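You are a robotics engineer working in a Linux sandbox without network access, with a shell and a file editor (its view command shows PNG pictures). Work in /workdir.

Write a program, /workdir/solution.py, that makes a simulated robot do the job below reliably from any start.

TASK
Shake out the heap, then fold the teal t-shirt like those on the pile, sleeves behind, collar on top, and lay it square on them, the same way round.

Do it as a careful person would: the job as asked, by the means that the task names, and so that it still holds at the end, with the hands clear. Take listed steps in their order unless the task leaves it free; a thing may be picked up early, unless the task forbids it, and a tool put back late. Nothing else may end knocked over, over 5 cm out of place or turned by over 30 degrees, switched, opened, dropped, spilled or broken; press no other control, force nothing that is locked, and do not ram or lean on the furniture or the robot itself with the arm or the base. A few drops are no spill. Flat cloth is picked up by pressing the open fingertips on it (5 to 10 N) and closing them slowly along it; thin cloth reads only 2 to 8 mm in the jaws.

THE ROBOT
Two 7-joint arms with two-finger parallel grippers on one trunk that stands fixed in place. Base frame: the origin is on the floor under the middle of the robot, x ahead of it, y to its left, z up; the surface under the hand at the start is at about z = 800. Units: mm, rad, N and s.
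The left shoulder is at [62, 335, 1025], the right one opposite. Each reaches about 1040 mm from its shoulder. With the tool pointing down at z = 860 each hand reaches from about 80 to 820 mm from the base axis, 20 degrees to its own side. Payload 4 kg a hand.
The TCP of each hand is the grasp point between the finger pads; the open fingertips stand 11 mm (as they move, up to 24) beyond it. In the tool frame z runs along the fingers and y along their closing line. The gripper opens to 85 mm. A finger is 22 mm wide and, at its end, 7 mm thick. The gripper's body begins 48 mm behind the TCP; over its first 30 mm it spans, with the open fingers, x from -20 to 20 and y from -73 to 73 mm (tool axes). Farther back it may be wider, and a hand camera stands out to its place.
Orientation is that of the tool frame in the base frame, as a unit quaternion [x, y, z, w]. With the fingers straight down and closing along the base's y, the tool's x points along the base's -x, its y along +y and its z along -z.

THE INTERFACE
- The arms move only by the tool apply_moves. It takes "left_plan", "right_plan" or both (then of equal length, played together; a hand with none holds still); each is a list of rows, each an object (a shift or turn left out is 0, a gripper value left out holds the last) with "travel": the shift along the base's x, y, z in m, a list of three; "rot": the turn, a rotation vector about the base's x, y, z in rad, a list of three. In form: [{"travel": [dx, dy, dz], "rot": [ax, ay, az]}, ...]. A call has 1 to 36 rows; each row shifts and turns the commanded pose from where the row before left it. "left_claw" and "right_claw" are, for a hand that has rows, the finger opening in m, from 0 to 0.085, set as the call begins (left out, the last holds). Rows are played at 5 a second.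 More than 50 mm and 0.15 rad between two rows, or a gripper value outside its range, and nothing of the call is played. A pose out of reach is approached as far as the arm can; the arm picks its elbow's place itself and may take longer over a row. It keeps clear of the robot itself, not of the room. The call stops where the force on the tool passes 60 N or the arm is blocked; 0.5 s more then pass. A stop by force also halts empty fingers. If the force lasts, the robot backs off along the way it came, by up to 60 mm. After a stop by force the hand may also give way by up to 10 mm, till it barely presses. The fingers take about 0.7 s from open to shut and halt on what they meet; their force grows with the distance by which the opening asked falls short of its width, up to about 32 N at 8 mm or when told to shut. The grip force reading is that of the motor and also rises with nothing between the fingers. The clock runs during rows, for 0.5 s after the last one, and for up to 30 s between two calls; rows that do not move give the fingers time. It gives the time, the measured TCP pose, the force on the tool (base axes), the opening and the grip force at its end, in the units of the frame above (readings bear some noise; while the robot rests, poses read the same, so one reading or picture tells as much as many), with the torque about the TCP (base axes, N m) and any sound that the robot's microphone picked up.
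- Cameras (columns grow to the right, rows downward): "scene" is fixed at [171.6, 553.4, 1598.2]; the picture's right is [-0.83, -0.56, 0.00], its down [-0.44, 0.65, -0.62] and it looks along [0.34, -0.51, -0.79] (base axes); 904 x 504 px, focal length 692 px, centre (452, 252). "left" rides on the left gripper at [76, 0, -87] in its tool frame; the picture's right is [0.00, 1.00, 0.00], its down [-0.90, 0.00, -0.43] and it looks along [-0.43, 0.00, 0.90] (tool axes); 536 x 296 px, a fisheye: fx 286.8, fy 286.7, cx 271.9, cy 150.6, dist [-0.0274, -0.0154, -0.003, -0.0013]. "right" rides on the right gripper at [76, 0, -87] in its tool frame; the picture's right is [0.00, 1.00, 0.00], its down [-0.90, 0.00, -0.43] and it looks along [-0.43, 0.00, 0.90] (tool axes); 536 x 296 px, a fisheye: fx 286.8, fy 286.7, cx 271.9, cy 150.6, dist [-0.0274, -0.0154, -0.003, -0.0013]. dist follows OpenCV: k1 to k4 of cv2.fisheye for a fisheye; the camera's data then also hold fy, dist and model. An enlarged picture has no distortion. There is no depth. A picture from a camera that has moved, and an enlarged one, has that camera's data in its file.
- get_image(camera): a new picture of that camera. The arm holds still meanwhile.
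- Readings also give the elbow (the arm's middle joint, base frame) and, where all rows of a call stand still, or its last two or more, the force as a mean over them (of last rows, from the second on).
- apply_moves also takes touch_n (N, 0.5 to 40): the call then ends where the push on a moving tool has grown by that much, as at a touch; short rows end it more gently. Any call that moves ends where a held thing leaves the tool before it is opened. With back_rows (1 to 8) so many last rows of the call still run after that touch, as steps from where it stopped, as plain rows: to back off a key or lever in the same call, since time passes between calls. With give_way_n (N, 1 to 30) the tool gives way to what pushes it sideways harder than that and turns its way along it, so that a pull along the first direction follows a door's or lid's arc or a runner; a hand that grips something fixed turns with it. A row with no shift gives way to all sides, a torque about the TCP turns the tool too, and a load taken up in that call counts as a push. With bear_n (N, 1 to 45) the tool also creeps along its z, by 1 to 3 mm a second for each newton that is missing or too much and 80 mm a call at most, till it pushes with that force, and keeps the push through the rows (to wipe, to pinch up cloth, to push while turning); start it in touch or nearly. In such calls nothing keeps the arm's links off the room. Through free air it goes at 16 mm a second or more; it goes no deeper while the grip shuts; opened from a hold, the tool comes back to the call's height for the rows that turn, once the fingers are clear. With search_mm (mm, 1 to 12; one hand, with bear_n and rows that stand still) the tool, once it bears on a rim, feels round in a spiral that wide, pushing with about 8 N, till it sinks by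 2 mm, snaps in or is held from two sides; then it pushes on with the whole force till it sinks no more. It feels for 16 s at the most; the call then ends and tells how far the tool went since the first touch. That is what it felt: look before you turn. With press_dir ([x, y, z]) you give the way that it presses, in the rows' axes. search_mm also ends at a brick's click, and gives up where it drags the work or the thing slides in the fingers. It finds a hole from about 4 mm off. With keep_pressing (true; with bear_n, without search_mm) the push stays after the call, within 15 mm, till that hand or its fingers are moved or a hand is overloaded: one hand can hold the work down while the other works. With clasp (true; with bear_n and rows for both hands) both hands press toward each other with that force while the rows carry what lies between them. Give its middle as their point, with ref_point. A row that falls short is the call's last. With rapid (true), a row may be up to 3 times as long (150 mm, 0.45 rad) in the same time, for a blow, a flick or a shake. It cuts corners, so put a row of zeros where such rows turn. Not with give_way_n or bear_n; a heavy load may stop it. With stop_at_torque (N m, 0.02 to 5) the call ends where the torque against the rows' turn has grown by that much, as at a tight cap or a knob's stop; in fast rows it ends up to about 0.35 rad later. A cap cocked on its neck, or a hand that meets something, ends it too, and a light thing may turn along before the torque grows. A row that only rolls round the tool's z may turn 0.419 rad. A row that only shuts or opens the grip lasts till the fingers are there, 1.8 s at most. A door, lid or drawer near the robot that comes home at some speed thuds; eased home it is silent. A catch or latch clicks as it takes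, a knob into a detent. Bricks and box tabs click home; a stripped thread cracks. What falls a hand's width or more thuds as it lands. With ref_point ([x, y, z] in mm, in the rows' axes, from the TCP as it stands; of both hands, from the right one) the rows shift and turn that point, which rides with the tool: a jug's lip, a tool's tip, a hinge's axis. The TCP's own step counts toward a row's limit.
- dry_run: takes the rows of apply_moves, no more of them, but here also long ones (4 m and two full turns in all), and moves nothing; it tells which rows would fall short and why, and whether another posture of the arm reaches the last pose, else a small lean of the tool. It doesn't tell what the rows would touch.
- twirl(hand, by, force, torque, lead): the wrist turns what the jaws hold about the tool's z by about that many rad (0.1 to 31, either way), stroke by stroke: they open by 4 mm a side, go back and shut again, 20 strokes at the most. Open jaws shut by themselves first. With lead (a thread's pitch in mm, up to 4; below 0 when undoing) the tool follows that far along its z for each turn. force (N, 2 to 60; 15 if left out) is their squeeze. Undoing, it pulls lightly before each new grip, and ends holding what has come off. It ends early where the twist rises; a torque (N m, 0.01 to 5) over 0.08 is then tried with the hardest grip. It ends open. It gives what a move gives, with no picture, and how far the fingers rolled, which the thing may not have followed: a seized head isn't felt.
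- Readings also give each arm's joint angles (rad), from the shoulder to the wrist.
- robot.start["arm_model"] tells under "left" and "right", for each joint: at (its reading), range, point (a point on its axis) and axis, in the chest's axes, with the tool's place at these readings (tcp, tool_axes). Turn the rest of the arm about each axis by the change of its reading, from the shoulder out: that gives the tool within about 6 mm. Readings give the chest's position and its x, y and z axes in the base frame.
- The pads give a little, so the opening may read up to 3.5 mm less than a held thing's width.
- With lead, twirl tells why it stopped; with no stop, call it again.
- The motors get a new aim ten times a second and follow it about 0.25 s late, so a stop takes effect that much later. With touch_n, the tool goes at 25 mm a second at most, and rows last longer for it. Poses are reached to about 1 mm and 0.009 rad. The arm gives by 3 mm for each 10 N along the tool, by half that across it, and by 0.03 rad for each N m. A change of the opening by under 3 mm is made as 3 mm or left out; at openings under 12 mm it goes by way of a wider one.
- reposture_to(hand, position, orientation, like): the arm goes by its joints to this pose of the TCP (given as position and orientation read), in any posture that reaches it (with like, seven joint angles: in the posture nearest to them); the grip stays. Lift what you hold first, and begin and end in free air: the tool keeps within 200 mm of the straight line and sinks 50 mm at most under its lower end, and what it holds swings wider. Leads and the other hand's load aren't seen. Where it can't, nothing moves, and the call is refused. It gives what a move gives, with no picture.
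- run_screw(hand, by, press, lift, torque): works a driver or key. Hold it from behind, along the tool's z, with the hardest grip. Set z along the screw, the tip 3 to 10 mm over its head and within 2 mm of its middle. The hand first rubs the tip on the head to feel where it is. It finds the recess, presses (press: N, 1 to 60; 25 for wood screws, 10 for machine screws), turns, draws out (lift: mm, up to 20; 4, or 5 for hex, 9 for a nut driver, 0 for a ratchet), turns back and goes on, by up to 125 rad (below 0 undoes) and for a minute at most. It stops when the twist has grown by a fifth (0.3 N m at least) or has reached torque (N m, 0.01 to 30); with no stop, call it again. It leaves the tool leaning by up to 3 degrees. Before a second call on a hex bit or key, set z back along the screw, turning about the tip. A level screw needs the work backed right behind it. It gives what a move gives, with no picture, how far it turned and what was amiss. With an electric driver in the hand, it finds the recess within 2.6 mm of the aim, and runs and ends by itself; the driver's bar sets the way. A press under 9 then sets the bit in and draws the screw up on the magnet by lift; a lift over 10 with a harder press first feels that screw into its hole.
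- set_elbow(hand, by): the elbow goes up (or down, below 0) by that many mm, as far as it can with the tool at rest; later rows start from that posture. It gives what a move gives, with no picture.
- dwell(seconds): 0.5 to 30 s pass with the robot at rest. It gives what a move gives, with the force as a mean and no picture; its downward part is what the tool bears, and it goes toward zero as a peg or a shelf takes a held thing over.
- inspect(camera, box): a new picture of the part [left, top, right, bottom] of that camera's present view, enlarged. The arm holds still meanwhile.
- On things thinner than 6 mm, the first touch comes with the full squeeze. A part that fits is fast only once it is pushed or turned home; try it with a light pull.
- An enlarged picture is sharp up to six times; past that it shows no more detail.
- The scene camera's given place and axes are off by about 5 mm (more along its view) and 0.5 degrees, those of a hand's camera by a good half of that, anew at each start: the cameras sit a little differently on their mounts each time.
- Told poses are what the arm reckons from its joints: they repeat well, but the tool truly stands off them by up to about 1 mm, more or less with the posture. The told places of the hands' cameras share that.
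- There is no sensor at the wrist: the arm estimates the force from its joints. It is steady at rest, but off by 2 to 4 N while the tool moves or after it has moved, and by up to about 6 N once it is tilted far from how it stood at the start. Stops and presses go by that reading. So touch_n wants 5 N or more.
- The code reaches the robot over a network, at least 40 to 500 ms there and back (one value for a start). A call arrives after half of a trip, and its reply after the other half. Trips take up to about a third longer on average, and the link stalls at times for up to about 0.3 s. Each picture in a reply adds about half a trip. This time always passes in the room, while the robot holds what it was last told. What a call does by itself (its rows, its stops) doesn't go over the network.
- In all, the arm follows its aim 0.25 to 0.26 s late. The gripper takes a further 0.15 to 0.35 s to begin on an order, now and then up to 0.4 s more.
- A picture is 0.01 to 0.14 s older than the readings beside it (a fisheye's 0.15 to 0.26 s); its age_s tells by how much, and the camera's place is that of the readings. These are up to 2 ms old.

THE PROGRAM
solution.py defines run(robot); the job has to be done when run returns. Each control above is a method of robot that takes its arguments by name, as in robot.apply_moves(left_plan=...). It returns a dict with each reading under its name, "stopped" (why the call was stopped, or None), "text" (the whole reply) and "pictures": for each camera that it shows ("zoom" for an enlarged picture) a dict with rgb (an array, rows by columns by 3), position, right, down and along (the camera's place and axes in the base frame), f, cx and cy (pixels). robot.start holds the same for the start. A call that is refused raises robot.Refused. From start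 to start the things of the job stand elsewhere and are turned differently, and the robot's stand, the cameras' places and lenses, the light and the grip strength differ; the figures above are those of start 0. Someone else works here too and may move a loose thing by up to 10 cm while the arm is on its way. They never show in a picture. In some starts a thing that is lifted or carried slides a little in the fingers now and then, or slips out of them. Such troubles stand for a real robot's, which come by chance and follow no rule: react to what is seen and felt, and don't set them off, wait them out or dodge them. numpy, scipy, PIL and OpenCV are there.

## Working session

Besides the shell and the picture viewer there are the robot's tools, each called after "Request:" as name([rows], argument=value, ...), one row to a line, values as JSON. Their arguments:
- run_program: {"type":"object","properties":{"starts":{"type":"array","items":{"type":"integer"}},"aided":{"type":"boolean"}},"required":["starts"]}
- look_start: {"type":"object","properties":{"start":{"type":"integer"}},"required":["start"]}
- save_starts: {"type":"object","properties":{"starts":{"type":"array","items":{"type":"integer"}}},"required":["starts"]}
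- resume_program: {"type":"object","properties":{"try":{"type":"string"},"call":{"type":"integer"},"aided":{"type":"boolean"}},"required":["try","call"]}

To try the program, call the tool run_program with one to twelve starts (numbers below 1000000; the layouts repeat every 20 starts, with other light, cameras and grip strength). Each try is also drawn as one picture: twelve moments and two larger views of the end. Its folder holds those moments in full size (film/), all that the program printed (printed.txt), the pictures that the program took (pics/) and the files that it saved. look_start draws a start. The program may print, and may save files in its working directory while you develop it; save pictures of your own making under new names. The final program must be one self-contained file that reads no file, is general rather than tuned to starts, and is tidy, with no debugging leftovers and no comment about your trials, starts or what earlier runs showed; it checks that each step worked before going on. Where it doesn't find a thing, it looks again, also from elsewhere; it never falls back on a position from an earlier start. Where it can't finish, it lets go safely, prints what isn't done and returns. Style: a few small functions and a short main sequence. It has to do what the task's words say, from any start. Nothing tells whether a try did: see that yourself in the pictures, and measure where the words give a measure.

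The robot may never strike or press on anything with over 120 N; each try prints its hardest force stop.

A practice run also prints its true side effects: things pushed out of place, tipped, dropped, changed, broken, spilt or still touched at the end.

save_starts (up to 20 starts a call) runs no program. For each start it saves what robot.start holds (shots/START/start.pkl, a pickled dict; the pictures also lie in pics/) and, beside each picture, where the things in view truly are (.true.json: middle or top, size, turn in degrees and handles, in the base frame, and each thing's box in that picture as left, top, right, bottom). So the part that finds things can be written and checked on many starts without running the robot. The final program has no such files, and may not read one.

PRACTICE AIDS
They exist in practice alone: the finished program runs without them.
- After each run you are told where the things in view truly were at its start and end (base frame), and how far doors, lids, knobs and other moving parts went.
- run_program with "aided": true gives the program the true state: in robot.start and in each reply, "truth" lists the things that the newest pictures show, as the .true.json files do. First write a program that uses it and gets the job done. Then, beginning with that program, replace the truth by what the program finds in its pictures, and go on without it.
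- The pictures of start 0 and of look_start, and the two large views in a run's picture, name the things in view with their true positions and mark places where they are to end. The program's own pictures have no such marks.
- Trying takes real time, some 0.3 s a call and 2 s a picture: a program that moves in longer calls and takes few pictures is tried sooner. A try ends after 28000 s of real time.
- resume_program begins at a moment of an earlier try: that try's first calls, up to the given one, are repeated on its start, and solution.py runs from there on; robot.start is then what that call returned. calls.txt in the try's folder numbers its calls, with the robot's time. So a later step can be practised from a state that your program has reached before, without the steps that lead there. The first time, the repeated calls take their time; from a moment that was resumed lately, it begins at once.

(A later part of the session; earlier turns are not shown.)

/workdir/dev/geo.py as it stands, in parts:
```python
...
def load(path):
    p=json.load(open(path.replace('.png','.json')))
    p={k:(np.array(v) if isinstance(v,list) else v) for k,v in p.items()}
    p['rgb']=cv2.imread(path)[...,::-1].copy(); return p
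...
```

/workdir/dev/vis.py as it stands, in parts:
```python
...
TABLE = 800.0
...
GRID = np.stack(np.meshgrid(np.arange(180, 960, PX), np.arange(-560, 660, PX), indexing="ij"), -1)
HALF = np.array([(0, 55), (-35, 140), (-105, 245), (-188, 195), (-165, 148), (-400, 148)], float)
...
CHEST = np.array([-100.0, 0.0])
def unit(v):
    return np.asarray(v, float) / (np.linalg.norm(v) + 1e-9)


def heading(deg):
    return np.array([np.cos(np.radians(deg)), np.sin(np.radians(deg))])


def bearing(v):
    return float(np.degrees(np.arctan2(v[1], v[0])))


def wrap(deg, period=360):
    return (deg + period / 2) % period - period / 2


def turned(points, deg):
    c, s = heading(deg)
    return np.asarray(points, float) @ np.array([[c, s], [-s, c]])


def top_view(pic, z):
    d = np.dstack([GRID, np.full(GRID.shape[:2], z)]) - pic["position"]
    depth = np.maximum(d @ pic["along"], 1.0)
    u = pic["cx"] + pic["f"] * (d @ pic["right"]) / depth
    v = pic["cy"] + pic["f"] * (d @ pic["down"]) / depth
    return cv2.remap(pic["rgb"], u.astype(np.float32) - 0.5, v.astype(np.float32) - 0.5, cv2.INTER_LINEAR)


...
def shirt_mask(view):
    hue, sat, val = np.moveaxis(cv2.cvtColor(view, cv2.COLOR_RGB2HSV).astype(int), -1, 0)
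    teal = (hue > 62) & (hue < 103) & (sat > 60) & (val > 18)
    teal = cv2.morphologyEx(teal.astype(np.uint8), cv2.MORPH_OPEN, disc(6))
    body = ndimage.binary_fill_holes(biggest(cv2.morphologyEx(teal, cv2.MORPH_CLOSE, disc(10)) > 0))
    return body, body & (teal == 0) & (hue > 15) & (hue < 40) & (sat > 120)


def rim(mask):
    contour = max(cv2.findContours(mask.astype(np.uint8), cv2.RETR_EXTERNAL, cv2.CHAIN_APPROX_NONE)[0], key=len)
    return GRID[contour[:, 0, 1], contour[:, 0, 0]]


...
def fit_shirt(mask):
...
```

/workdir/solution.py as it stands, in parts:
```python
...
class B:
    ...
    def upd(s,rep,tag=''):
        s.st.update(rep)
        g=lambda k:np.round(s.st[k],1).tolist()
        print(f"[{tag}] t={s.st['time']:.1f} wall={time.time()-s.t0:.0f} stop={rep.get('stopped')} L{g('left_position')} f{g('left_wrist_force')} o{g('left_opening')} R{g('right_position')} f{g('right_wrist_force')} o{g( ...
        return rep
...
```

View /workdir/pics/v.png

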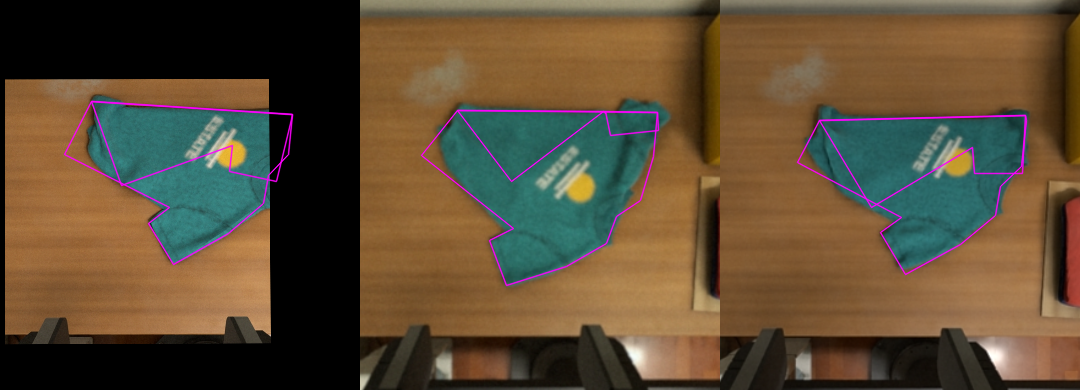

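```bash
cd /workdir; cat > dev/mot.py <<'E'
from scipy.spatial.transform import Rotation

# ---------------------------------------------------------------- moving
HANDS = ("left", "right")
SHOULDER = {"left": np.array([62.0, 335.0, 1025.0]), "right": np.array([62.0, -335.0, 1025.0])}
TIP, WRIST, UPPER_ARM, FOREARM = 23.0, 333.0, 420.0, 314.0
SHELF_X, SHELF_Z = 640.0, 1320.0


class Trouble(Exception):
    """A step did not work."""


def aim(toward, tilt, yaw=None):
    spin = 0 if yaw is None else yaw - toward
    return Rotation.from_euler("ZYZ", [toward, -tilt, spin], degrees=True) * Rotation.from_quat([1, 0, 0, 0])


def outward(hand, point):
    return bearing(np.asarray(point[:2]) - SHOULDER[hand][:2])


def comfortable(hand, tip, turn):
    along = turn.apply([0, 0, 1])
    wrist = tip - WRIST * along
    arm = wrist - SHOULDER[hand]
    reach = np.linalg.norm(arm)
    if not 270 < reach < 695:
        return False
    ahead = heading(outward(hand, tip))
    rise = np.arctan2(arm[2], arm[:2] @ ahead) - np.arccos((reach**2 + FOREARM**2 - UPPER_ARM**2) / (2 * reach * FOREARM))
    bend = np.arccos(np.r_[np.cos(rise) * ahead, np.sin(rise)] @ along)
    parts = tip + turn.apply([[100, 0, -110], [90, 0, -190], [50, 0, -330]])
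    return bend < 1.85 and not np.any((parts[:, 0] > SHELF_X) & (parts[:, 2] > SHELF_Z))


def carry_pose(hand, tip, yaw=None, least=0):
    tip = np.asarray(tip, float)
    turns = [aim(outward(hand, tip), tilt, yaw) for tilt in range(least, 91, 3)]
    return tip, next((t for t in turns if comfortable(hand, tip, t)), turns[-1])


def pinch_pose(hand, spot, across, z=TABLE, yaw=None):
    out = outward(hand, spot)
    off = wrap(across + 90 - out, 180)
    for share in np.linspace(1, 0, 7):
        toward = out + share * off
        for tilt in range(0, 51, 3):
            lean = np.radians(tilt)
            tip = np.r_[spot + 11 * np.cos(lean) * min(tilt / 10, 1) * heading(toward), z + 11 * np.sin(lean)]
            own = toward if yaw is None else toward + 180 * round(wrap(yaw - toward) / 180)
            if comfortable(hand, tip, aim(toward, tilt, own)):
                return tip, aim(toward, tilt, own), own
    return None


class Arms:
    def __init__(self, robot):
        self.robot, self.now = robot, dict(robot.start)
        self.yaw = {}

    def call(self, name, **args):
        reply = getattr(self.robot, name)(**args)
        self.now.update(reply)
        return reply

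    def pose(self, hand):
        turn = Rotation.from_quat(self.now[hand + "_orientation"])
        return np.array(self.now[hand + "_position"]) + TIP * turn.apply([0, 0, 1]), turn

    def tip(self, hand):
        return self.pose(hand)[0]

    def play(self, rows, opening=None, **options):
        if opening is not None:
            options.update({hand + "_claw": opening / 1000 for hand in rows})
        for first in range(0, len(next(iter(rows.values()))), 36):
            reply = self.call("apply_moves", **{h + "_plan": r[first:first + 36] for h, r in rows.items()}, **options)
            if reply["stopped"]:
                raise Trouble(reply["stopped"])

    def move(self, paths, step=45, opening=None):
        rows = {hand: [] for hand in paths}
        last = {hand: self.pose(hand) for hand in paths}
        for goals in zip(*paths.values()):
            legs = {h: (last[h], tip - last[h][0], (turn * last[h][1].inv()).as_rotvec()) for h, (tip, turn) in zip(paths, goals)}
            swing = 0.14 * max(step / 45, 1)
            count = int(max(max(np.linalg.norm(shift) / step, np.linalg.norm(spin) / swing) for _, shift, spin in legs.values())) + 1
            for hand, ((_, turn), shift, spin) in legs.items():
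                lead = [TIP * (Rotation.from_rotvec(spin * i / count) * turn).apply([0, 0, 1]) for i in range(count + 1)]
                rows[hand] += [{"travel": ((shift / count - d) / 1000).tolist(), "rot": (spin / count).tolist()} for d in np.diff(lead, axis=0)]
            last = dict(zip(paths, goals))
        self.play(rows, opening, **({"rapid": True} if step > 45 else {}))

    def stay(self, hands, count=1, opening=None, **options):
        self.play({hand: [{"travel": [0, 0, 0]}] * count for hand in hands}, opening, **options)

    def carry(self, paths, step=45):
        self.move({h: [carry_pose(h, tip, self.yaw.get(h)) for tip in path] for h, path in paths.items()}, step)
        self.check_hold(paths)

    def check_hold(self, hands):
        for hand in hands:
            if self.now[hand + "_opening"] < 1.5:
                raise Trouble(f"the {hand} hand holds no cloth")

    def pinch(self, poses, opening):
        up = np.array([0, 0, 1.0])
        self.move({h: [(tip + 130 * up, turn)] for h, (tip, turn, _) in poses.items()}, 110, opening)
        self.move({h: [(tip + 25 * up, turn), (tip + 7 * up, turn)] for h, (tip, turn, _) in poses.items()})
        self.stay(poses, 5, bear_n=P["force"], press_dir=[0, 0, -1])
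        self.stay(poses, 1, 0, bear_n=P["force"], press_dir=[0, 0, -1])
        self.yaw.update({hand: pose[2] for hand, pose in poses.items()})
        self.check_hold(poses)

    def let_go(self, hands, opening=40):
        self.stay(hands, 1, opening)
        self.move({h: [(self.tip(h) + (0, 0, 70), self.pose(h)[1])] for h in hands})
        for hand in hands:
            self.yaw.pop(hand, None)

    def shake(self, hands):
        jolt = [{"travel": [0, 0, dz]} for dz in (-0.11, 0, 0.11, 0)]
        self.play({hand: jolt * 2 for hand in hands}, rapid=True)
        self.check_hold(hands)

    def picture(self, hand, box=(68, 0, 468, 296)):
        return self.call("inspect", camera=hand, box=list(box))["pictures"]["zoom"]
E
cat > dev/job.py <<'E'

# ---------------------------------------------------------------- the job
LOOKOUT = {"left": (np.array([390.0, 230.0, 1310.0]), aim(0, 25)), "right": (np.array([420.0, -250.0, 1180.0]), aim(0, 25))}
POSTURE = {"left": [0.2, -0.1, 0, 1.2, 0, 1.7, 0], "right": [0.3, 0, 0, 1.5, 0, 1.3, 0]}


def get_ready(arms):
    for hand in ("right", "left"):
        tip, turn = LOOKOUT[hand]
        arms.call("reposture_to", hand=hand, position=(tip - TIP * turn.apply([0, 0, 1])).tolist(),
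                  orientation=turn.as_quat().tolist(), like=POSTURE[hand])


def look(arms, hands=HANDS):
    arms.move({hand: [LOOKOUT[hand]] for hand in hands}, 110, 85)
    return shirt_mask(top_view(arms.picture("left"), TABLE + 5))


def grip_at(hand, edge, near, inward, bite, opening, yaw=None):
    on_edge = edge[np.argmin(np.linalg.norm(edge - near, axis=1))]
    return pinch_pose(hand, on_edge + (bite - opening / 2) * inward, bearing(inward), yaw=yaw)


def grip_far_end(hand, mask, origin):
    edge, points = rim(mask), GRID[mask]
    for end in edge[np.argsort(-np.linalg.norm(edge - origin, axis=1))]:
        inward = unit(points[np.linalg.norm(points - end, axis=1) < 50].mean(0) - end)
        pose = pinch_pose(hand, end + 22 * inward, outward(hand, end) + 90)
        if pose:
            return pose
    raise Trouble("the shirt is out of reach")


def pair(middle, span, turn):
    side = np.r_[turned([0, span / 2], turn), 0]
    return {"left": np.asarray(middle) + side, "right": np.asarray(middle) - side}


def carry_pair(arms, span, stations, step=45):
    """Stations: (middle, turn of the line between the hands). The grips turn with that line."""
    now = bearing(arms.tip("left") - arms.tip("right")) - 90
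    paths = {hand: [] for hand in HANDS}
    for middle, turn in stations:
        for hand, tip in pair(middle, span, turn).items():
            arms.yaw[hand] += wrap(turn - now)
            paths[hand].append(carry_pose(hand, tip, arms.yaw[hand]))
        now = turn
    arms.move(paths, step)
    arms.check_hold(HANDS)


def between(arms):
    left, right = arms.tip("left"), arms.tip("right")
    return (left + right) / 2, np.linalg.norm(left - right), wrap(bearing(left - right) - 90)


def sweep(start, end, count):
    return [(start[0] + (np.asarray(end[0]) - start[0]) * s, start[1] + (end[1] - start[1]) * s) for s in np.linspace(0, 1, count + 1)[1:]]


def shake_out(arms, mask):
    arms.pinch({"right": grip_far_end("right", mask, GRID[mask].mean(0))}, 45)
    arms.yaw.clear()
    arms.move({"right": [carry_pose("right", (480, 130, 1100)), carry_pose("right", (480, 200, 1400))],
               "left": [carry_pose("left", (380, 520, 1250), least=25)] * 2}, 100)
    arms.shake(["right"])
    arms.carry({"right": [(480, 400, 1290), (480, 200, 1030), (480, -10, 850)]})
    arms.move({"left": [(LOOKOUT["left"][0] + (0, 130, 0), LOOKOUT["left"][1])]}, 110, 85)
    mask, _ = shirt_mask(top_view(arms.picture("left"), TABLE + 5))
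    arms.pinch({"left": grip_far_end("left", mask, arms.tip("right")[:2])}, 45)
    arms.yaw["right"] = outward("right", arms.tip("right"))
    span = between(arms)[1] - 5
    carry_pair(arms, span, [((440, 210, 1000), 0), ((400, 210, 1270), 0)], 80)
    arms.shake(HANDS)
    carry_pair(arms, span, [((340, 210, 1170), 0), ((500, 210, 960), 0), ((680, 210, 825), 0)])
    arms.let_go(HANDS)


def on_shirt(pose, point):
    return turned(np.asarray(point, float) - CHEST, pose[2]) + pose[:2]


def shoulder_grips(mask, pose):
    """Spot and inward direction for each shoulder; the first is the one on the left as seen from the hem."""
    grips = []
    for side in (1, -1):
        out = P["hold"]
        near = on_shirt(pose, (np.interp(out, HALF[:3, 1], HALF[:3, 0]), side * out))
        inward = turned(unit((-1, -0.45 * side)), pose[2])
        if len(pose) == 5:
            normal = heading(pose[3])
            beyond = (near - pose[:2]) @ normal - pose[4]
            if beyond > 0:
                near, inward = near - 2 * beyond * normal, inward - 2 * (inward @ normal) * normal
        grips.append((near, inward))
    return grips


def spread(arms, mask, pose, face_up):
    grips = shoulder_grips(mask, pose)
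    if not face_up:
        grips.reverse()
    right_way = abs(wrap(bearing(grips[0][0] - grips[1][0]) - 90)) < 105
    if not right_way:
        grips.reverse()
    log("spread", right_way, face_up, np.round(pose), np.round(grips, 1).tolist())
    poses = {hand: grip_at(hand, rim(mask), *grip, P["bite"], P["op"]) for hand, grip in zip(HANDS, grips)}
    arms.pinch(poses, P["op"])
    middle, _, turn = between(arms)
    span = 2 * P["hold"] - 0.8 * P["bite"] + P["taut"]
    low = (middle + (0, 0, 150), turn)
    carry_pair(arms, span, [low] + sweep(low, ((480, 200, 1300), 0), 3), 80)
    arms.shake(HANDS)
    if right_way:
        carry_pair(arms, span, [((600, 200, 1200), 0), ((750, 200, 1170), 0)])
        carry_pair(arms, span, [((570, 200, 960), 0), ((430, 200, 840), 0), ((360, 200, 808), 0)])
    else:
        carry_pair(arms, span, [((500, 290, 1240), 45), ((530, 380, 1170), 90)])
        carry_pair(arms, span, [((530, 200, 960), 90), ((530, 70, 840), 90), ((530, 20, 808), 90)])
    arms.let_go(HANDS, P["op"])
    return right_way


def fold_side(arms, mask, pose, side):
    across = turned((0, side), pose[2])
    corners = {"right": ((-112, 238), (-0.2, -1)), "left": ((-375, 148), (0, -1))}
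    poses = {h: grip_at(h, rim(mask), on_shirt(pose, np.multiply(c, (1, side))), turned(unit(np.multiply(d, (1, side))), pose[2]), P["bite"], P["op"])
             for h, (c, d) in corners.items()}
    arms.pinch(poses, P["op"])
    paths = {}
    for hand in HANDS:
        start = arms.tip(hand)
        radius = (start[:2] - pose[:2]) @ across - P["half"]
        log("fold", side, hand, radius)
        paths[hand] = [np.r_[start[:2] + across * radius * (np.cos(a) - 1), TABLE + 4 + 12 * a / np.pi + 0.7 * radius * np.sin(a)]
                       for a in np.linspace(0, np.pi, 7)[1:]]
    arms.carry(paths)
    arms.let_go(HANDS, 30)


def lay_on_pile(arms, mask, pose, pile):
    centre, turn, top = pile
    poses = {}
    edge = rim(mask)
    for hand, side in (("left", -1), ("right", 1)):
        out = turned(unit((1, 0.7 * side)), pose[2])
        corner = edge[np.argmax(edge @ turned(unit((1, side)), pose[2]))]
        d = -turned(unit((1, P["diag"] * side)), pose[2])
        shift = -turned((0, side * 18 * (1 - P["diag"])), pose[2])
        poses[hand] = grip_at(hand, edge, corner + shift, d, P["bite2"], P["op"] + 5, yaw=-90 * side)
    arms.pinch(poses, P["op"] + 5)
    middle, span, now = between(arms)
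    u = np.r_[heading(turn), 0]
    at = lambda ahead, up: (np.r_[centre, top] + ahead * u + (0, 0, up), turn)
    carry_pair(arms, span, [(middle + (60, 0, 130), now), (middle + (170, 0, 300), now), (middle + (200, 0, 450), now)])
    debug_view(arms)
    carry_pair(arms, span, [at(60, 400)])
    arms.stay(HANDS, 3)
    debug_view(arms)
    carry_pair(arms, span, [at(50, 365), at(-125, 205)], 30)
    debug_view(arms)
    carry_pair(arms, span, [at(-40, 180), at(40, 110), at(100, 22)], 35)
    debug_view(arms)
    arms.let_go(HANDS, 40)


def main(arms):
    get_ready(arms)
    lays = 0
    for attempt in range(7):
        try:
            mask, sun = look(arms)
            flat, creased = fit_shirt(mask)
            best = flat if not creased or flat[0] > creased[0][0] - 0.03 else creased[0]
            log("look", mask.sum() * 4, sun.sum(), round(flat[0], 3), np.round(flat[1]), [(round(c[0], 3), int(c[1][2])) for c in creased[:4]])
            face_up = sun.sum() > 60
            if lays and not face_up and abs(wrap(flat[1][2] - 180)) < 20 and flat[0] > (0.88 if lays < 2 else 0.8):
                break
            if best[0] < 0.85 or mask.sum() * 4 < 55000:
                shake_out(arms, mask)
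            else:
                lays += spread(arms, mask, best[1], face_up)
        except Trouble as why:
            log("TROUBLE", why)
            arms.let_go(HANDS)
    else:
        return
    pose = flat[1]
    arms.picture("left", (148, 0, 388, 240))
    fold_side(arms, mask, pose, -1)
    mask, _ = look(arms)
    fold_side(arms, mask, pose, 1)
    mask, _ = look(arms)
    arms.picture("right")
    red = next(t for t in arms.now["truth"] if "red" in t["name"])
    lay_on_pile(arms, mask, pose, (np.array(red["centre"][:2]), red["yaw"] + 90, 848))
    look(arms)
    arms.picture("right", (148, 0, 388, 240))
E
cat > dev/hooks.py <<'E'

import time, traceback
P = dict(force=7, op=40, bite=28, bite2=32, hold=130, taut=0, half=90, diag=1.0)
_LOG = []
def log(*a):
    _LOG.append(" ".join(str(x) for x in a))
    with open("log.txt", "w") as f: f.write("\n".join(_LOG) + "\n")
def debug_view(arms):
    arms.call("get_image", camera="scene")
_call = Arms.call
_T0 = time.time()
def _logged(self, name, **args):
    r = _call(self, name, **args)
    s = self.now; self.n = getattr(self, "n", 0) + 1
    import inspect as _i
    who = [f.function for f in _i.stack()[1:6] if f.function not in ("play", "move", "stay", "carry", "run", "main", "<dictcomp>")][:2]
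    g = lambda h: f"{np.round(self.tip(h)).astype(int).tolist()} f{np.round(s[h+'_wrist_force']).astype(int).tolist()} o{s[h+'_opening']:.1f}"
    extra = [l for l in r["text"].split("\n") if ":" not in l or not l.startswith(("time", "left", "right", "chest", "truth"))]
    log(f"#{self.n} t={s['time']:.1f} w={time.time()-_T0:.0f} {name[:7]} {'<'.join(who)} L{g('left')} R{g('right')}", r["stopped"] or "", " | ".join(extra)[:300] if name != "inspect" and name != "get_image" else "")
    if name in ("inspect", "get_image"):
        for t in r.get("truth", []):
            if "teal" in t["name"]: log("   TRUTH", {k: t[k] for k in ("own_corners", "neck", "lies_open", "top_z")})
    return r
Arms.call = _logged
def layout_of(robot):
    d = [np.linalg.norm(np.r_[robot.start["left_position"], robot.start["right_position"]] - k) for k in KEYS]
    return int(np.argmin(d))
E
python3 - <<'E'
import pickle
K=[(lambda d:d['left_position']+d['right_position'])(pickle.load(open(f'/workdir/shots/{i}/start.pkl','rb'))) for i in range(20)]
open('/workdir/dev/hooks.py','a').write('KEYS = '+repr(K)+'\n')
E
cat > dev/e3.py <<'E'
def run(robot):
    arms=Arms(robot)
    get_ready(arms)
    log(arms.now['left_joint angles'],arms.now['right_joint angles'])
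    arms.picture('left'); arms.picture('right')
    arms.check_hold=lambda h:None
    k=layout_of(robot)
    try:
        for diag in (1,0):
            poses={h:pinch_pose(h,np.array([320,200-s*85.]),bearing(turned((1,diag*s),180)),z=930,yaw=-90*s) for h,s in (('left',-1),('right',1))}
            arms.move({h:[p[:2]] for h,p in poses.items()},110,45)
            arms.yaw={h:p[2] for h,p in poses.items()}
            log(arms.now['left_joint angles'],arms.now['right_joint angles'])
            middle,span,now=between(arms); middle[2]=800
            red=next(t for t in robot.start['truth'] if 'red' in t['name']); centre,turn,top=np.array(red["centre"][:2]), red["yaw"] + 90, 870
            u = np.r_[heading(turn), 0]
            at = lambda ahead, up: (np.r_[centre, top] + ahead * u + (0, 0, up), turn)
            for st in ([(middle + (60, 0, 180), now), (middle + (170, 0, 300), now), (middle + (200, 0, 450), now)],[at(60,380)],[at(-125,185)],[at(-40, 180), at(40, 110), at(100, 22)]):
                carry_pair(arms,span,st); log('want',np.round(list(pair(st[-1][0],span,st[-1][1]).values())).tolist(),arms.now['left_joint angles'],arms.now['right_joint angles'])
            arms.let_go(HANDS); look(arms)
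        arms.yaw={'left':0,'right':20}
        arms.move({h:[carry_pose(h,t,arms.yaw[h])] for h,t in pair((480,200,1300),250,0).items()},110)
        for st in ([((600, 200, 1200), 0), ((750, 200, 1170), 0)],[((570,200,990),0)],[((480,200,1300),0)],[((500, 290, 1240), 45), ((530, 380, 1170), 90)],[((530,200,990),90)]):
            carry_pair(arms,250,st); log('want',np.round(list(pair(st[-1][0],250,st[-1][1]).values())).tolist(),arms.now['left_joint angles'],arms.now['right_joint angles'])
        look(arms)
        arms.move({'left':[pinch_pose('left',np.array([450,450]),90,z=807)[:2]],'right':[pinch_pose('right',np.array([720,100]),135,z=930)[:2]]},60,40)
        arms.move({'right':[pinch_pose('right',np.array([720,100]),135,z=807)[:2]]})
        arms.stay(HANDS,5,bear_n=7,press_dir=[0,0,-1]); arms.stay(HANDS,1,0,bear_n=7,press_dir=[0,0,-1])
        arms.let_go(HANDS)
    except Exception: log(traceback.format_exc())
E
cat dev/vis.py dev/mot.py dev/job.py dev/hooks.py dev/e3.py > solution.py
```

```text
(no output)
```

Request:
run_program(starts=[1,10,16], aided=true)

```text
start 1: the program ran to its end; ended at 102 s after 36 calls; force stops 0; side effects: none; picture: runs/004_start1/film.png
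truly, at the start (base frame, mm): teal t-shirt middle [484.0, 141.0, 832.0], its own corners (two of the hem, then the upper outer ends) [[563.0, 146.0, 801.0], [491.0, 137.0, 801.0], [435.0, 239.0, 801.0], [539.0, 64.0, 801.0]], the middle of its top edge [400.0, 163.0, 805.0], 20% lying open; folded red t-shirt middle [455.0, -168.0, 837.0], turned -83.0 degrees; folded blue t-shirt middle [459.0, -168.0, 816.0], turned -84.0 degrees; shirt board middle [455.0, -171.0, 803.0], turned -83.0 degrees
truly, at the end (base frame, mm): teal t-shirt middle [484.0, 141.0, 832.0], its own corners (two of the hem, then the upper outer ends) [[563.0, 146.0, 801.0], [491.0, 137.0, 801.0], [435.0, 239.0, 801.0], [539.0, 64.0, 801.0]], the middle of its top edge [400.0, 163.0, 805.0], 20% lying open; folded red t-shirt middle [455.0, -168.0, 837.0], turned -83.0 degrees; folded blue t-shirt middle [459.0, -168.0, 816.0], turned -84.0 degrees; shirt board middle [455.0, -171.0, 803.0], turned -83.0 degrees; filing crate middle [767.0, -330.0, 860.0], turned -90.0 degrees

start 10: the program ran to its end; ended at 103 s after 36 calls; force stops 0; side effects: none; picture: runs/004_start10/film.png
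truly, at the start (base frame, mm): teal t-shirt middle [490.0, 159.0, 832.0], its own corners (two of the hem, then the upper outer ends) [[411.0, 155.0, 801.0], [483.0, 163.0, 801.0], [539.0, 61.0, 801.0], [435.0, 236.0, 801.0]], the middle of its top edge [574.0, 137.0, 805.0], 21% lying open; folded red t-shirt middle [450.0, -262.0, 837.0], turned -88.0 degrees; folded blue t-shirt middle [454.0, -265.0, 816.0], turned -89.0 degrees; shirt board middle [450.0, -264.0, 803.0], turned -88.0 degrees
truly, at the end (base frame, mm): teal t-shirt middle [490.0, 159.0, 832.0], its own corners (two of the hem, then the upper outer ends) [[411.0, 155.0, 801.0], [483.0, 163.0, 801.0], [539.0, 61.0, 801.0], [435.0, 236.0, 801.0]], the middle of its top edge [574.0, 137.0, 805.0], 21% lying open; filing crate middle [767.0, -330.0, 860.0], turned -90.0 degrees

start 16: the program ran to its end; ended at 92 s after 36 calls; force stops 0; side effects: none; picture: runs/004_start16/film.png
truly, at the start (base frame, mm): teal t-shirt middle [484.0, 141.0, 832.0], its own corners (two of the hem, then the upper outer ends) [[563.0, 145.0, 801.0], [491.0, 137.0, 801.0], [435.0, 239.0, 801.0], [539.0, 64.0, 801.0]], the middle of its top edge [400.0, 163.0, 805.0], 20% lying open; folded red t-shirt middle [459.0, -310.0, 837.0], turned -80.0 degrees; folded blue t-shirt middle [463.0, -308.0, 816.0], turned -81.0 degrees; shirt board middle [459.0, -312.0, 803.0], turned -80.0 degrees
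truly, at the end (base frame, mm): teal t-shirt middle [484.0, 141.0, 832.0], its own corners (two of the hem, then the upper outer ends) [[563.0, 145.0, 801.0], [491.0, 137.0, 801.0], [435.0, 239.0, 801.0], [539.0, 64.0, 801.0]], the middle of its top edge [400.0, 163.0, 805.0], 20% lying open; filing crate middle [767.0, -330.0, 860.0], turned -90.0 degrees
```

```bash
cd /workdir; ls runs runs/004_start16; grep -v TRUTH runs/004_start16/log.txt | cut -c1-330
```

```text
runs:
002_start2
003_start17
003_start2
003_start3
004_start1
004_start10
004_start16

runs/004_start16:
calls.txt
film
film.png
log.txt
pics
printed.txt
solution.py
#1 t=8.3 w=8 repostu get_ready<<module> L[478, 406, 1046] f[0, 0, 0] o85.2 R[419, -250, 1180] f[1, 0, 0] o85.2  
#2 t=15.3 w=15 repostu get_ready<<module> L[390, 230, 1310] f[0, 0, -1] o85.2 R[419, -250, 1180] f[0, 0, 1] o85.2  
[0.23, -0.115, -0.19, 1.114, 0.157, 1.742, -0.37] [-0.023, -0.187, -0.274, 1.611, 0.063, 1.292, -0.26]
#3 t=15.3 w=17 inspect picture<<module> L[390, 230, 1310] f[0, 0, -1] o85.2 R[419, -250, 1180] f[0, 0, 1] o85.2  
#4 t=15.3 w=18 inspect picture<<module> L[390, 230, 1310] f[0, 0, -1] o85.2 R[419, -250, 1180] f[0, 0, 1] o85.2  
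#5 t=19.0 w=22 apply_m <module><_run_code L[320, 285, 930] f[0, 1, -1] o45.2 R[321, 115, 931] f[-1, 1, 0] o45.2  
[0.049, 0.019, -0.119, 2.175, 0.003, 0.942, -0.951] [0.787, 0.602, -0.428, 1.384, 0.255, 1.208, -2.025]
#6 t=21.7 w=25 apply_m carry_pair<<module> L[520, 286, 1250] f[-1, -1, 0] o45.2 R[521, 114, 1250] f[2, -1, 0] o45.2  
want [[520.0, 285.0, 1250.0], [521.0, 115.0, 1250.0]] [0.058, 0.283, -0.061, 0.803, 0.021, 1.85, -0.895] [0.565, 0.44, -0.428, 0.763, 0.253, 1.395, -1.663]
#7 t=25.5 w=29 apply_m carry_pair<<module> L[504, -215, 1251] f[-1, -2, 0] o45.2 R[532, -381, 1250] f[2, 1, -1] o45.2  
want [[503.0, -216.0, 1250.0], [533.0, -384.0, 1250.0]] [0.826, 0.503, -0.145, 0.698, 0.098, 1.264, -1.874] [-0.284, 0.267, -0.286, 0.853, 0.099, 1.765, -0.56]
#8 t=28.2 w=32 apply_m carry_pair<<module> L[321, -249, 1054] f[0, -1, 0] o45.2 R[351, -417, 1054] f[1, 2, 0] o45.2  
want [[321.0, -248.0, 1055.0], [351.0, -416.0, 1055.0]] [1.08, 0.702, -0.175, 0.764, 0.12, 1.52, -2.168] [-0.487, -0.002, -0.188, 1.761, -0.005, 1.386, -0.307]
#9 t=31.2 w=37 apply_m carry_pair<<module> L[542, -208, 892] f[-1, 0, 0] o45.2 R[572, -377, 893] f[0, 0, -1] o45.2  
want [[543.0, -209.0, 892.0], [572.0, -377.0, 892.0]] [0.778, 0.963, -0.175, 0.775, 0.155, 1.203, -1.861] [-0.253, 0.614, -0.265, 1.457, 0.173, 1.091, -0.663]
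#10 t=33.0 w=39 apply_m let_go<<module> L[542, -208, 892] f[-1, 0, 0] o40.5 R[572, -377, 892] f[1, 0, 0] o40.5  
#11 t=34.8 w=41 apply_m let_go<<module> L[543, -209, 963] f[-1, -1, 1] o40.5 R[573, -377, 963] f[2, 2, -1] o40.5  
#12 t=37.9 w=45 apply_m look<<module> L[390, 229, 1309] f[-2, -2, -1] o85.2 R[419, -250, 1180] f[1, 0, -1] o85.2  
#13 t=37.9 w=47 inspect picture<look L[390, 229, 1309] f[-2, -2, -1] o85.2 R[419, -250, 1180] f[1, 0, -1] o85.2  
#14 t=42.4 w=52 apply_m <module><_run_code L[320, 285, 930] f[0, 0, 0] o45.2 R[321, 115, 931] f[0, -2, 1] o45.2  
[0.051, 0.019, -0.113, 2.171, 0.0, 0.946, -1.738] [1.08, 0.562, 0.077, 1.393, -0.052, 1.192, -2.56]
#15 t=45.8 w=55 apply_m carry_pair<<module> L[520, 286, 1250] f[-2, -1, -2] o45.2 R[521, 114, 1250] f[1, 1, 0] o45.2  
want [[520.0, 285.0, 1250.0], [521.0, 115.0, 1250.0]] [0.061, 0.276, -0.049, 0.813, 0.016, 1.845, -1.672] [0.822, 0.408, 0.129, 0.777, -0.084, 1.384, -2.3]
#16 t=49.5 w=58 apply_m carry_pair<<module> L[503, -216, 1250] f[-1, -2, 0] o45.2 R[532, -382, 1250] f[1, 0, -1] o45.2  
want [[503.0, -216.0, 1250.0], [533.0, -384.0, 1250.0]] [0.82, 0.511, -0.168, 0.686, 0.119, 1.274, -2.674] [0.087, 0.251, 0.321, 0.874, -0.108, 1.761, -1.227]
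#17 t=52.1 w=61 apply_m carry_pair<<module> L[321, -247, 1055] f[0, 0, 0] o45.2 R[351, -416, 1054] f[2, 0, 1] o45.2  
want [[321.0, -248.0, 1055.0], [351.0, -416.0, 1055.0]] [1.084, 0.698, -0.15, 0.766, 0.098, 1.522, -2.927] [0.045, -0.021, 0.333, 1.78, 0.007, 1.382, -1.115]
#18 t=55.1 w=64 apply_m carry_pair<<module> L[542, -209, 892] f[-2, -1, 0] o45.2 R[571, -377, 893] f[0, 2, -1] o45.2  
want [[543.0, -209.0, 892.0], [572.0, -377.0, 892.0]] [0.794, 0.967, -0.14, 0.761, 0.129, 1.215, -2.63] [0.07, 0.6, 0.271, 1.471, -0.173, 1.094, -1.166]
#19 t=57.1 w=66 apply_m let_go<<module> L[542, -209, 892] f[-2, -1, 0] o40.5 R[571, -376, 892] f[0, 2, -1] o40.5  
#20 t=58.1 w=68 apply_m let_go<<module> L[542, -208, 962] f[0, -2, 0] o40.5 R[571, -377, 963] f[1, 1, -2] o40.5  
#21 t=61.1 w=71 apply_m look<<module> L[389, 229, 1311] f[-1, -2, -1] o85.2 R[420, -250, 1180] f[1, -1, -1] o84.8  
#22 t=61.1 w=73 inspect picture<look L[389, 229, 1311] f[-1, -2, -1] o85.2 R[420, -250, 1180] f[1, -1, -1] o84.8  
#23 t=62.9 w=74 apply_m <module><_run_code L[481, 326, 1299] f[-2, -1, 0] o85.2 R[479, 74, 1300] f[0, 1, 1] o84.8  
#24 t=66.0 w=77 apply_m carry_pair<<module> L[750, 325, 1170] f[-1, -2, 0] o85.2 R[751, 75, 1171] f[0, 1, 2] o84.8  
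want [[750.0, 325.0, 1170.0], [750.0, 75.0, 1170.0]] [0.145, 0.257, 0.183, 1.574, -0.19, 0.328, 0.143] [0.497, 0.483, -0.038, 1.449, 0.211, -0.005, -0.372]
#25 t=68.3 w=79 apply_m carry_pair<<module> L[569, 324, 990] f[-1, 1, -1] o85.2 R[569, 75, 991] f[2, 0, 2] o84.8  
want [[570.0, 325.0, 990.0], [570.0, 75.0, 990.0]] [0.138, 0.506, 0.222, 1.299, -0.112, 1.351, 0.073] [0.62, 0.81, -0.138, 0.749, 0.103, 1.487, -0.365]
#26 t=70.5 w=82 apply_m carry_pair<<module> L[480, 325, 1301] f[-1, 0, -1] o85.2 R[481, 74, 1299] f[1, -1, 0] o84.8  
want [[480.0, 325.0, 1300.0], [480.0, 75.0, 1300.0]] [0.168, 0.126, 0.218, 0.859, -0.049, 1.841, 0.017] [0.67, 0.323, -0.176, 0.74, 0.084, 1.513, -0.449]
#27 t=73.7 w=84 apply_m carry_pair<<module> L[405, 380, 1170] f[0, 0, 1] o85.2 R[655, 380, 1171] f[0, 0, 1] o84.8  
want [[405.0, 380.0, 1170.0], [655.0, 380.0, 1170.0]] [0.133, 0.089, 0.326, 1.297, -0.031, 1.761, -1.388] [0.752, 0.848, -0.346, 0.749, 0.482, 0.44, 0.794]
#28 t=76.3 w=87 apply_m carry_pair<<module> L[405, 200, 990] f[-2, 1, 1] o85.2 R[656, 201, 989] f[1, -1, 0] o84.8  
want [[405.0, 200.0, 990.0], [655.0, 200.0, 990.0]] [0.49, 0.18, 0.162, 1.772, -0.033, 1.192, -1.89] [0.581, 0.887, -0.417, 0.789, 0.405, 0.99, 1.026]
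#29 t=79.5 w=90 apply_m look<<module> L[390, 229, 1310] f[0, -1, 0] o85.2 R[421, -250, 1181] f[0, 0, 2] o84.8  
#30 t=79.5 w=95 inspect picture<look L[390, 229, 1310] f[0, -1, 0] o85.2 R[421, -250, 1181] f[0, 0, 2] o84.8  
#31 t=83.6 w=99 apply_m <module><_run_code L[450, 450, 808] f[0, -1, 0] o40.5 R[726, 106, 935] f[-1, 0, 0] o39.6  
#32 t=84.8 w=100 apply_m <module><_run_code L[450, 451, 808] f[-1, 0, 0] o40.5 R[728, 108, 814] f[0, -1, 2] o39.6  
#33 t=86.4 w=103 apply_m <module><_run_code L[450, 450, 799] f[-1, 0, 9] o40.8 R[728, 107, 804] f[0, 0, 6] o39.6  
#34 t=88.3 w=106 apply_m <module><_run_code L[451, 451, 801] f[-1, 1, 6] o0.0 R[728, 107, 805] f[1, -1, 7] o0.0  
#35 t=90.1 w=108 apply_m let_go<<module> L[452, 451, 801] f[-1, 0, -1] o40.0 R[729, 107, 805] f[2, 0, 1] o40.0  
#36 t=91.9 w=111 apply_m let_go<<module> L[450, 450, 867] f[-1, 0, 0] o40.0 R[727, 107, 871] f[-2, 1, 0] o40.0  
```

```bash
cd /workdir; cat > dev/e4.py <<'E'
def run(robot):
    k=layout_of(robot)
    P.update(hold=[130,165,200][k%3], diag=[1.0,0.0][(k//3)%2], **[dict(op=40,bite=28,bite2=32),dict(op=30,bite=20,bite2=24)][(k//6)%2])
    log(k,P)
    try: main(Arms(robot))
    except Exception: log(traceback.format_exc())
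E
cat dev/vis.py dev/mot.py dev/job.py dev/hooks.py dev/e4.py > solution.py
```

```text
(no output)
```

Request:
run_program(starts=[0,1,2,3,4,5,6,7,8,9,10,11], aided=true)

```text
start 0: the program ran to its end; ended at 141 s after 53 calls; force stops 1, the hardest at 60 N; side effects: none; picture: runs/005_start0/film.png
truly, at the start (base frame, mm): teal t-shirt middle [490.0, 159.0, 832.0], its own corners (two of the hem, then the upper outer ends) [[411.0, 155.0, 801.0], [483.0, 163.0, 801.0], [539.0, 61.0, 801.0], [435.0, 236.0, 801.0]], the middle of its top edge [574.0, 137.0, 805.0], 21% lying open; folded red t-shirt middle [442.0, -258.0, 837.0], turned -91.0 degrees; folded blue t-shirt middle [443.0, -264.0, 816.0], turned -92.0 degrees; shirt board middle [442.0, -261.0, 803.0], turned -92.0 degrees
truly, at the end (base frame, mm): teal t-shirt middle [734.0, 190.0, 824.0], its own corners (two of the hem, then the upper outer ends) [[746.0, 355.0, 806.0], [731.0, 83.0, 801.0], [799.0, 100.0, 814.0], [643.0, 345.0, 817.0]], the middle of its top edge [712.0, 163.0, 849.0], 24% lying open

start 1: the program ran to its end; ended at 130 s after 45 calls; force stops 2, the hardest at 60 N; side effects: none; picture: runs/005_start1/film.png
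truly, at the start (base frame, mm): teal t-shirt middle [484.0, 141.0, 832.0], its own corners (two of the hem, then the upper outer ends) [[563.0, 146.0, 801.0], [491.0, 137.0, 801.0], [435.0, 239.0, 801.0], [539.0, 64.0, 801.0]], the middle of its top edge [400.0, 163.0, 805.0], 20% lying open; folded red t-shirt middle [455.0, -168.0, 837.0], turned -83.0 degrees; folded blue t-shirt middle [459.0, -168.0, 816.0], turned -84.0 degrees; shirt board middle [455.0, -171.0, 803.0], turned -83.0 degrees
truly, at the end (base frame, mm): teal t-shirt middle [686.0, 189.0, 822.0], its own corners (two of the hem, then the upper outer ends) [[634.0, 328.0, 804.0], [645.0, 48.0, 804.0], [651.0, 16.0, 813.0], [686.0, 387.0, 808.0]], the middle of its top edge [731.0, 187.0, 824.0], 25% lying open

start 2: the program ran to its end; ended at 139 s after 53 calls; force stops 1, the hardest at 60 N; side effects: none; picture: runs/005_start2/film.png
truly, at the start (base frame, mm): teal t-shirt middle [490.0, 159.0, 832.0], its own corners (two of the hem, then the upper outer ends) [[411.0, 155.0, 801.0], [483.0, 163.0, 801.0], [539.0, 61.0, 801.0], [435.0, 236.0, 801.0]], the middle of its top edge [574.0, 137.0, 805.0], 21% lying open; folded red t-shirt middle [468.0, -242.0, 837.0], turned -93.0 degrees; folded blue t-shirt middle [469.0, -249.0, 816.0], turned -94.0 degrees; shirt board middle [468.0, -245.0, 803.0], turned -94.0 degrees
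truly, at the end (base frame, mm): teal t-shirt middle [721.0, 47.0, 825.0], its own corners (two of the hem, then the upper outer ends) [[701.0, 168.0, 812.0], [720.0, -112.0, 802.0], [778.0, 19.0, 801.0], [691.0, 246.0, 811.0]], the middle of its top edge [655.0, 45.0, 808.0], 23% lying open

start 3: the program ran to its end; ended at 116 s after 45 calls; force stops 2, the hardest at 60 N; side effects: none; picture: runs/005_start3/film.png
truly, at the start (base frame, mm): teal t-shirt middle [484.0, 141.0, 832.0], its own corners (two of the hem, then the upper outer ends) [[563.0, 145.0, 801.0], [491.0, 137.0, 801.0], [435.0, 239.0, 801.0], [539.0, 64.0, 801.0]], the middle of its top edge [400.0, 163.0, 805.0], 20% lying open; folded red t-shirt middle [458.0, -216.0, 837.0], turned -93.0 degrees; folded blue t-shirt middle [459.0, -223.0, 816.0], turned -94.0 degrees; shirt board middle [458.0, -218.0, 803.0], turned -93.0 degrees
truly, at the end (base frame, mm): teal t-shirt middle [694.0, 238.0, 825.0], its own corners (two of the hem, then the upper outer ends) [[703.0, 389.0, 802.0], [711.0, 132.0, 803.0], [692.0, 34.0, 814.0], [663.0, 355.0, 826.0]], the middle of its top edge [717.0, 196.0, 862.0], 26% lying open

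start 4: the program ran to its end; ended at 213 s after 98 calls; force stops 0; side effects: none; picture: runs/005_start4/film.png
truly, at the start (base frame, mm): teal t-shirt middle [490.0, 159.0, 832.0], its own corners (two of the hem, then the upper outer ends) [[411.0, 155.0, 801.0], [483.0, 163.0, 801.0], [539.0, 61.0, 801.0], [435.0, 236.0, 801.0]], the middle of its top edge [574.0, 137.0, 805.0], 21% lying open; folded red t-shirt middle [461.0, -307.0, 837.0], turned -96.0 degrees; folded blue t-shirt middle [462.0, -317.0, 816.0], turned -97.0 degrees; shirt board middle [461.0, -310.0, 803.0], turned -97.0 degrees
truly, at the end (base frame, mm): teal t-shirt middle [541.0, 151.0, 805.0], its own corners (two of the hem, then the upper outer ends) [[691.0, 326.0, 827.0], [414.0, 362.0, 802.0], [308.0, 52.0, 804.0], [765.0, 44.0, 811.0]], the middle of its top edge [535.0, -31.0, 802.0], 92% lying open; folded red t-shirt middle [461.0, -307.0, 837.0], turned -96.0 degrees; folded blue t-shirt middle [462.0, -317.0, 816.0], turned -97.0 degrees; shirt board middle [461.0, -310.0, 803.0], turned -97.0 degrees; filing crate middle [767.0, -330.0, 860.0], turned -90.0 degrees

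start 5: the program ran to its end; ended at 167 s after 65 calls; force stops 2, the hardest at 60 N; side effects: none; picture: runs/005_start5/film.png
truly, at the start (base frame, mm): teal t-shirt middle [484.0, 141.0, 832.0], its own corners (two of the hem, then the upper outer ends) [[563.0, 146.0, 801.0], [491.0, 137.0, 801.0], [435.0, 239.0, 801.0], [539.0, 64.0, 801.0]], the middle of its top edge [400.0, 163.0, 805.0], 20% lying open; folded red t-shirt middle [450.0, -218.0, 837.0], turned -92.0 degrees; folded blue t-shirt middle [451.0, -225.0, 816.0], turned -93.0 degrees; shirt board middle [450.0, -221.0, 803.0], turned -93.0 degrees
truly, at the end (base frame, mm): teal t-shirt middle [686.0, 215.0, 818.0], its own corners (two of the hem, then the upper outer ends) [[707.0, 368.0, 802.0], [698.0, 73.0, 806.0], [686.0, -12.0, 804.0], [665.0, 411.0, 806.0]], the middle of its top edge [737.0, 218.0, 803.0], 28% lying open

start 6: the program ran to its end; ended at 198 s after 73 calls; force stops 1, the hardest at 60 N; side effects: none; picture: runs/005_start6/film.png
truly, at the start (base frame, mm): teal t-shirt middle [490.0, 159.0, 832.0], its own corners (two of the hem, then the upper outer ends) [[411.0, 155.0, 801.0], [483.0, 163.0, 801.0], [539.0, 61.0, 801.0], [435.0, 236.0, 801.0]], the middle of its top edge [574.0, 137.0, 805.0], 21% lying open; folded red t-shirt middle [465.0, -302.0, 837.0], turned -92.0 degrees; folded blue t-shirt middle [466.0, -309.0, 816.0], turned -93.0 degrees; shirt board middle [465.0, -305.0, 803.0], turned -93.0 degrees
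truly, at the end (base frame, mm): teal t-shirt middle [731.0, 228.0, 828.0], its own corners (two of the hem, then the upper outer ends) [[698.0, 388.0, 802.0], [704.0, 124.0, 802.0], [788.0, 36.0, 810.0], [716.0, 365.0, 850.0]], the middle of its top edge [785.0, 161.0, 861.0], 22% lying open

start 7: the program ran to its end; ended at 203 s after 73 calls; force stops 1, the hardest at 60 N; side effects: none; picture: runs/005_start7/film.png
truly, at the start (base frame, mm): teal t-shirt middle [490.0, 159.0, 832.0], its own corners (two of the hem, then the upper outer ends) [[411.0, 155.0, 801.0], [483.0, 163.0, 801.0], [539.0, 61.0, 801.0], [435.0, 236.0, 801.0]], the middle of its top edge [574.0, 137.0, 805.0], 21% lying open; folded red t-shirt middle [456.0, -209.0, 837.0], turned -90.0 degrees; folded blue t-shirt middle [458.0, -215.0, 816.0], turned -92.0 degrees; shirt board middle [456.0, -212.0, 803.0], turned -91.0 degrees
truly, at the end (base frame, mm): teal t-shirt middle [729.0, 165.0, 825.0], its own corners (two of the hem, then the upper outer ends) [[727.0, 318.0, 802.0], [745.0, 37.0, 802.0], [786.0, -9.0, 811.0], [715.0, 389.0, 816.0]], the middle of its top edge [676.0, 168.0, 809.0], 23% lying open; book middle [780.0, -96.0, 1543.0], turned -90.0 degrees; book middle [780.0, -140.0, 1543.0], turned -90.0 degrees; book middle [780.0, -184.0, 1543.0], turned -90.0 degrees

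start 8: the program ran to its end; ended at 250 s after 91 calls; force stops 0; side effects: none; picture: runs/005_start8/film.png
truly, at the start (base frame, mm): teal t-shirt middle [490.0, 159.0, 832.0], its own corners (two of the hem, then the upper outer ends) [[411.0, 155.0, 801.0], [483.0, 163.0, 801.0], [539.0, 61.0, 801.0], [435.0, 236.0, 801.0]], the middle of its top edge [574.0, 137.0, 805.0], 21% lying open; folded red t-shirt middle [471.0, -251.0, 837.0], turned -90.0 degrees; folded blue t-shirt middle [473.0, -257.0, 816.0], turned -92.0 degrees; shirt board middle [472.0, -254.0, 803.0], turned -91.0 degrees
truly, at the end (base frame, mm): teal t-shirt middle [598.0, 185.0, 815.0], its own corners (two of the hem, then the upper outer ends) [[651.0, 463.0, 805.0], [568.0, 209.0, 807.0], [647.0, 78.0, 811.0], [527.0, 202.0, 802.0]], the middle of its top edge [550.0, 52.0, 802.0], 29% lying open; folded red t-shirt middle [471.0, -251.0, 837.0], turned -90.0 degrees; folded blue t-shirt middle [473.0, -257.0, 816.0], turned -92.0 degrees; shirt board middle [472.0, -254.0, 803.0], turned -91.0 degrees; filing crate middle [767.0, -330.0, 860.0], turned -90.0 degrees

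start 9: the program ran to its end; ended at 238 s after 85 calls; force stops 2, the hardest at 60 N; side effects: none; picture: runs/005_start9/film.png
truly, at the start (base frame, mm): teal t-shirt middle [490.0, 159.0, 832.0], its own corners (two of the hem, then the upper outer ends) [[411.0, 155.0, 801.0], [483.0, 163.0, 801.0], [539.0, 61.0, 801.0], [435.0, 236.0, 801.0]], the middle of its top edge [574.0, 137.0, 805.0], 21% lying open; folded red t-shirt middle [475.0, -166.0, 837.0], turned -86.0 degrees; folded blue t-shirt middle [479.0, -169.0, 816.0], turned -88.0 degrees; shirt board middle [475.0, -169.0, 803.0], turned -87.0 degrees
truly, at the end (base frame, mm): teal t-shirt middle [701.0, 208.0, 825.0], its own corners (two of the hem, then the upper outer ends) [[700.0, 364.0, 802.0], [709.0, 89.0, 803.0], [696.0, 25.0, 817.0], [671.0, 387.0, 816.0]], the middle of its top edge [676.0, 202.0, 824.0], 25% lying open

start 10: the program ran to its end; ended at 143 s after 53 calls; force stops 2, the hardest at 60 N; side effects: none; picture: runs/005_start10/film.png
truly, at the start (base frame, mm): teal t-shirt middle [490.0, 159.0, 832.0], its own corners (two of the hem, then the upper outer ends) [[411.0, 155.0, 801.0], [483.0, 163.0, 801.0], [539.0, 61.0, 801.0], [435.0, 236.0, 801.0]], the middle of its top edge [574.0, 137.0, 805.0], 21% lying open; folded red t-shirt middle [450.0, -262.0, 837.0], turned -88.0 degrees; folded blue t-shirt middle [454.0, -265.0, 816.0], turned -89.0 degrees; shirt board middle [450.0, -264.0, 803.0], turned -88.0 degrees
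truly, at the end (base frame, mm): teal t-shirt middle [686.0, 208.0, 824.0], its own corners (two of the hem, then the upper outer ends) [[689.0, 315.0, 802.0], [695.0, 57.0, 804.0], [746.0, 55.0, 814.0], [677.0, 415.0, 809.0]], the middle of its top edge [644.0, 232.0, 832.0], 24% lying open

start 11: the program ran to its end; ended at 119 s after 45 calls; force stops 2, the hardest at 60 N; side effects: none; picture: runs/005_start11/film.png
truly, at the start (base frame, mm): teal t-shirt middle [484.0, 141.0, 832.0], its own corners (two of the hem, then the upper outer ends) [[563.0, 146.0, 801.0], [491.0, 137.0, 801.0], [435.0, 239.0, 801.0], [539.0, 64.0, 801.0]], the middle of its top edge [400.0, 163.0, 805.0], 20% lying open; folded red t-shirt middle [455.0, -318.0, 837.0], turned -81.0 degrees; folded blue t-shirt middle [459.0, -316.0, 816.0], turned -82.0 degrees; shirt board middle [456.0, -320.0, 803.0], turned -82.0 degrees
truly, at the end (base frame, mm): teal t-shirt middle [696.0, 175.0, 818.0], its own corners (two of the hem, then the upper outer ends) [[677.0, 314.0, 801.0], [672.0, 23.0, 802.0], [730.0, -39.0, 801.0], [698.0, 386.0, 815.0]], the middle of its top edge [752.0, 172.0, 804.0], 30% lying open
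```

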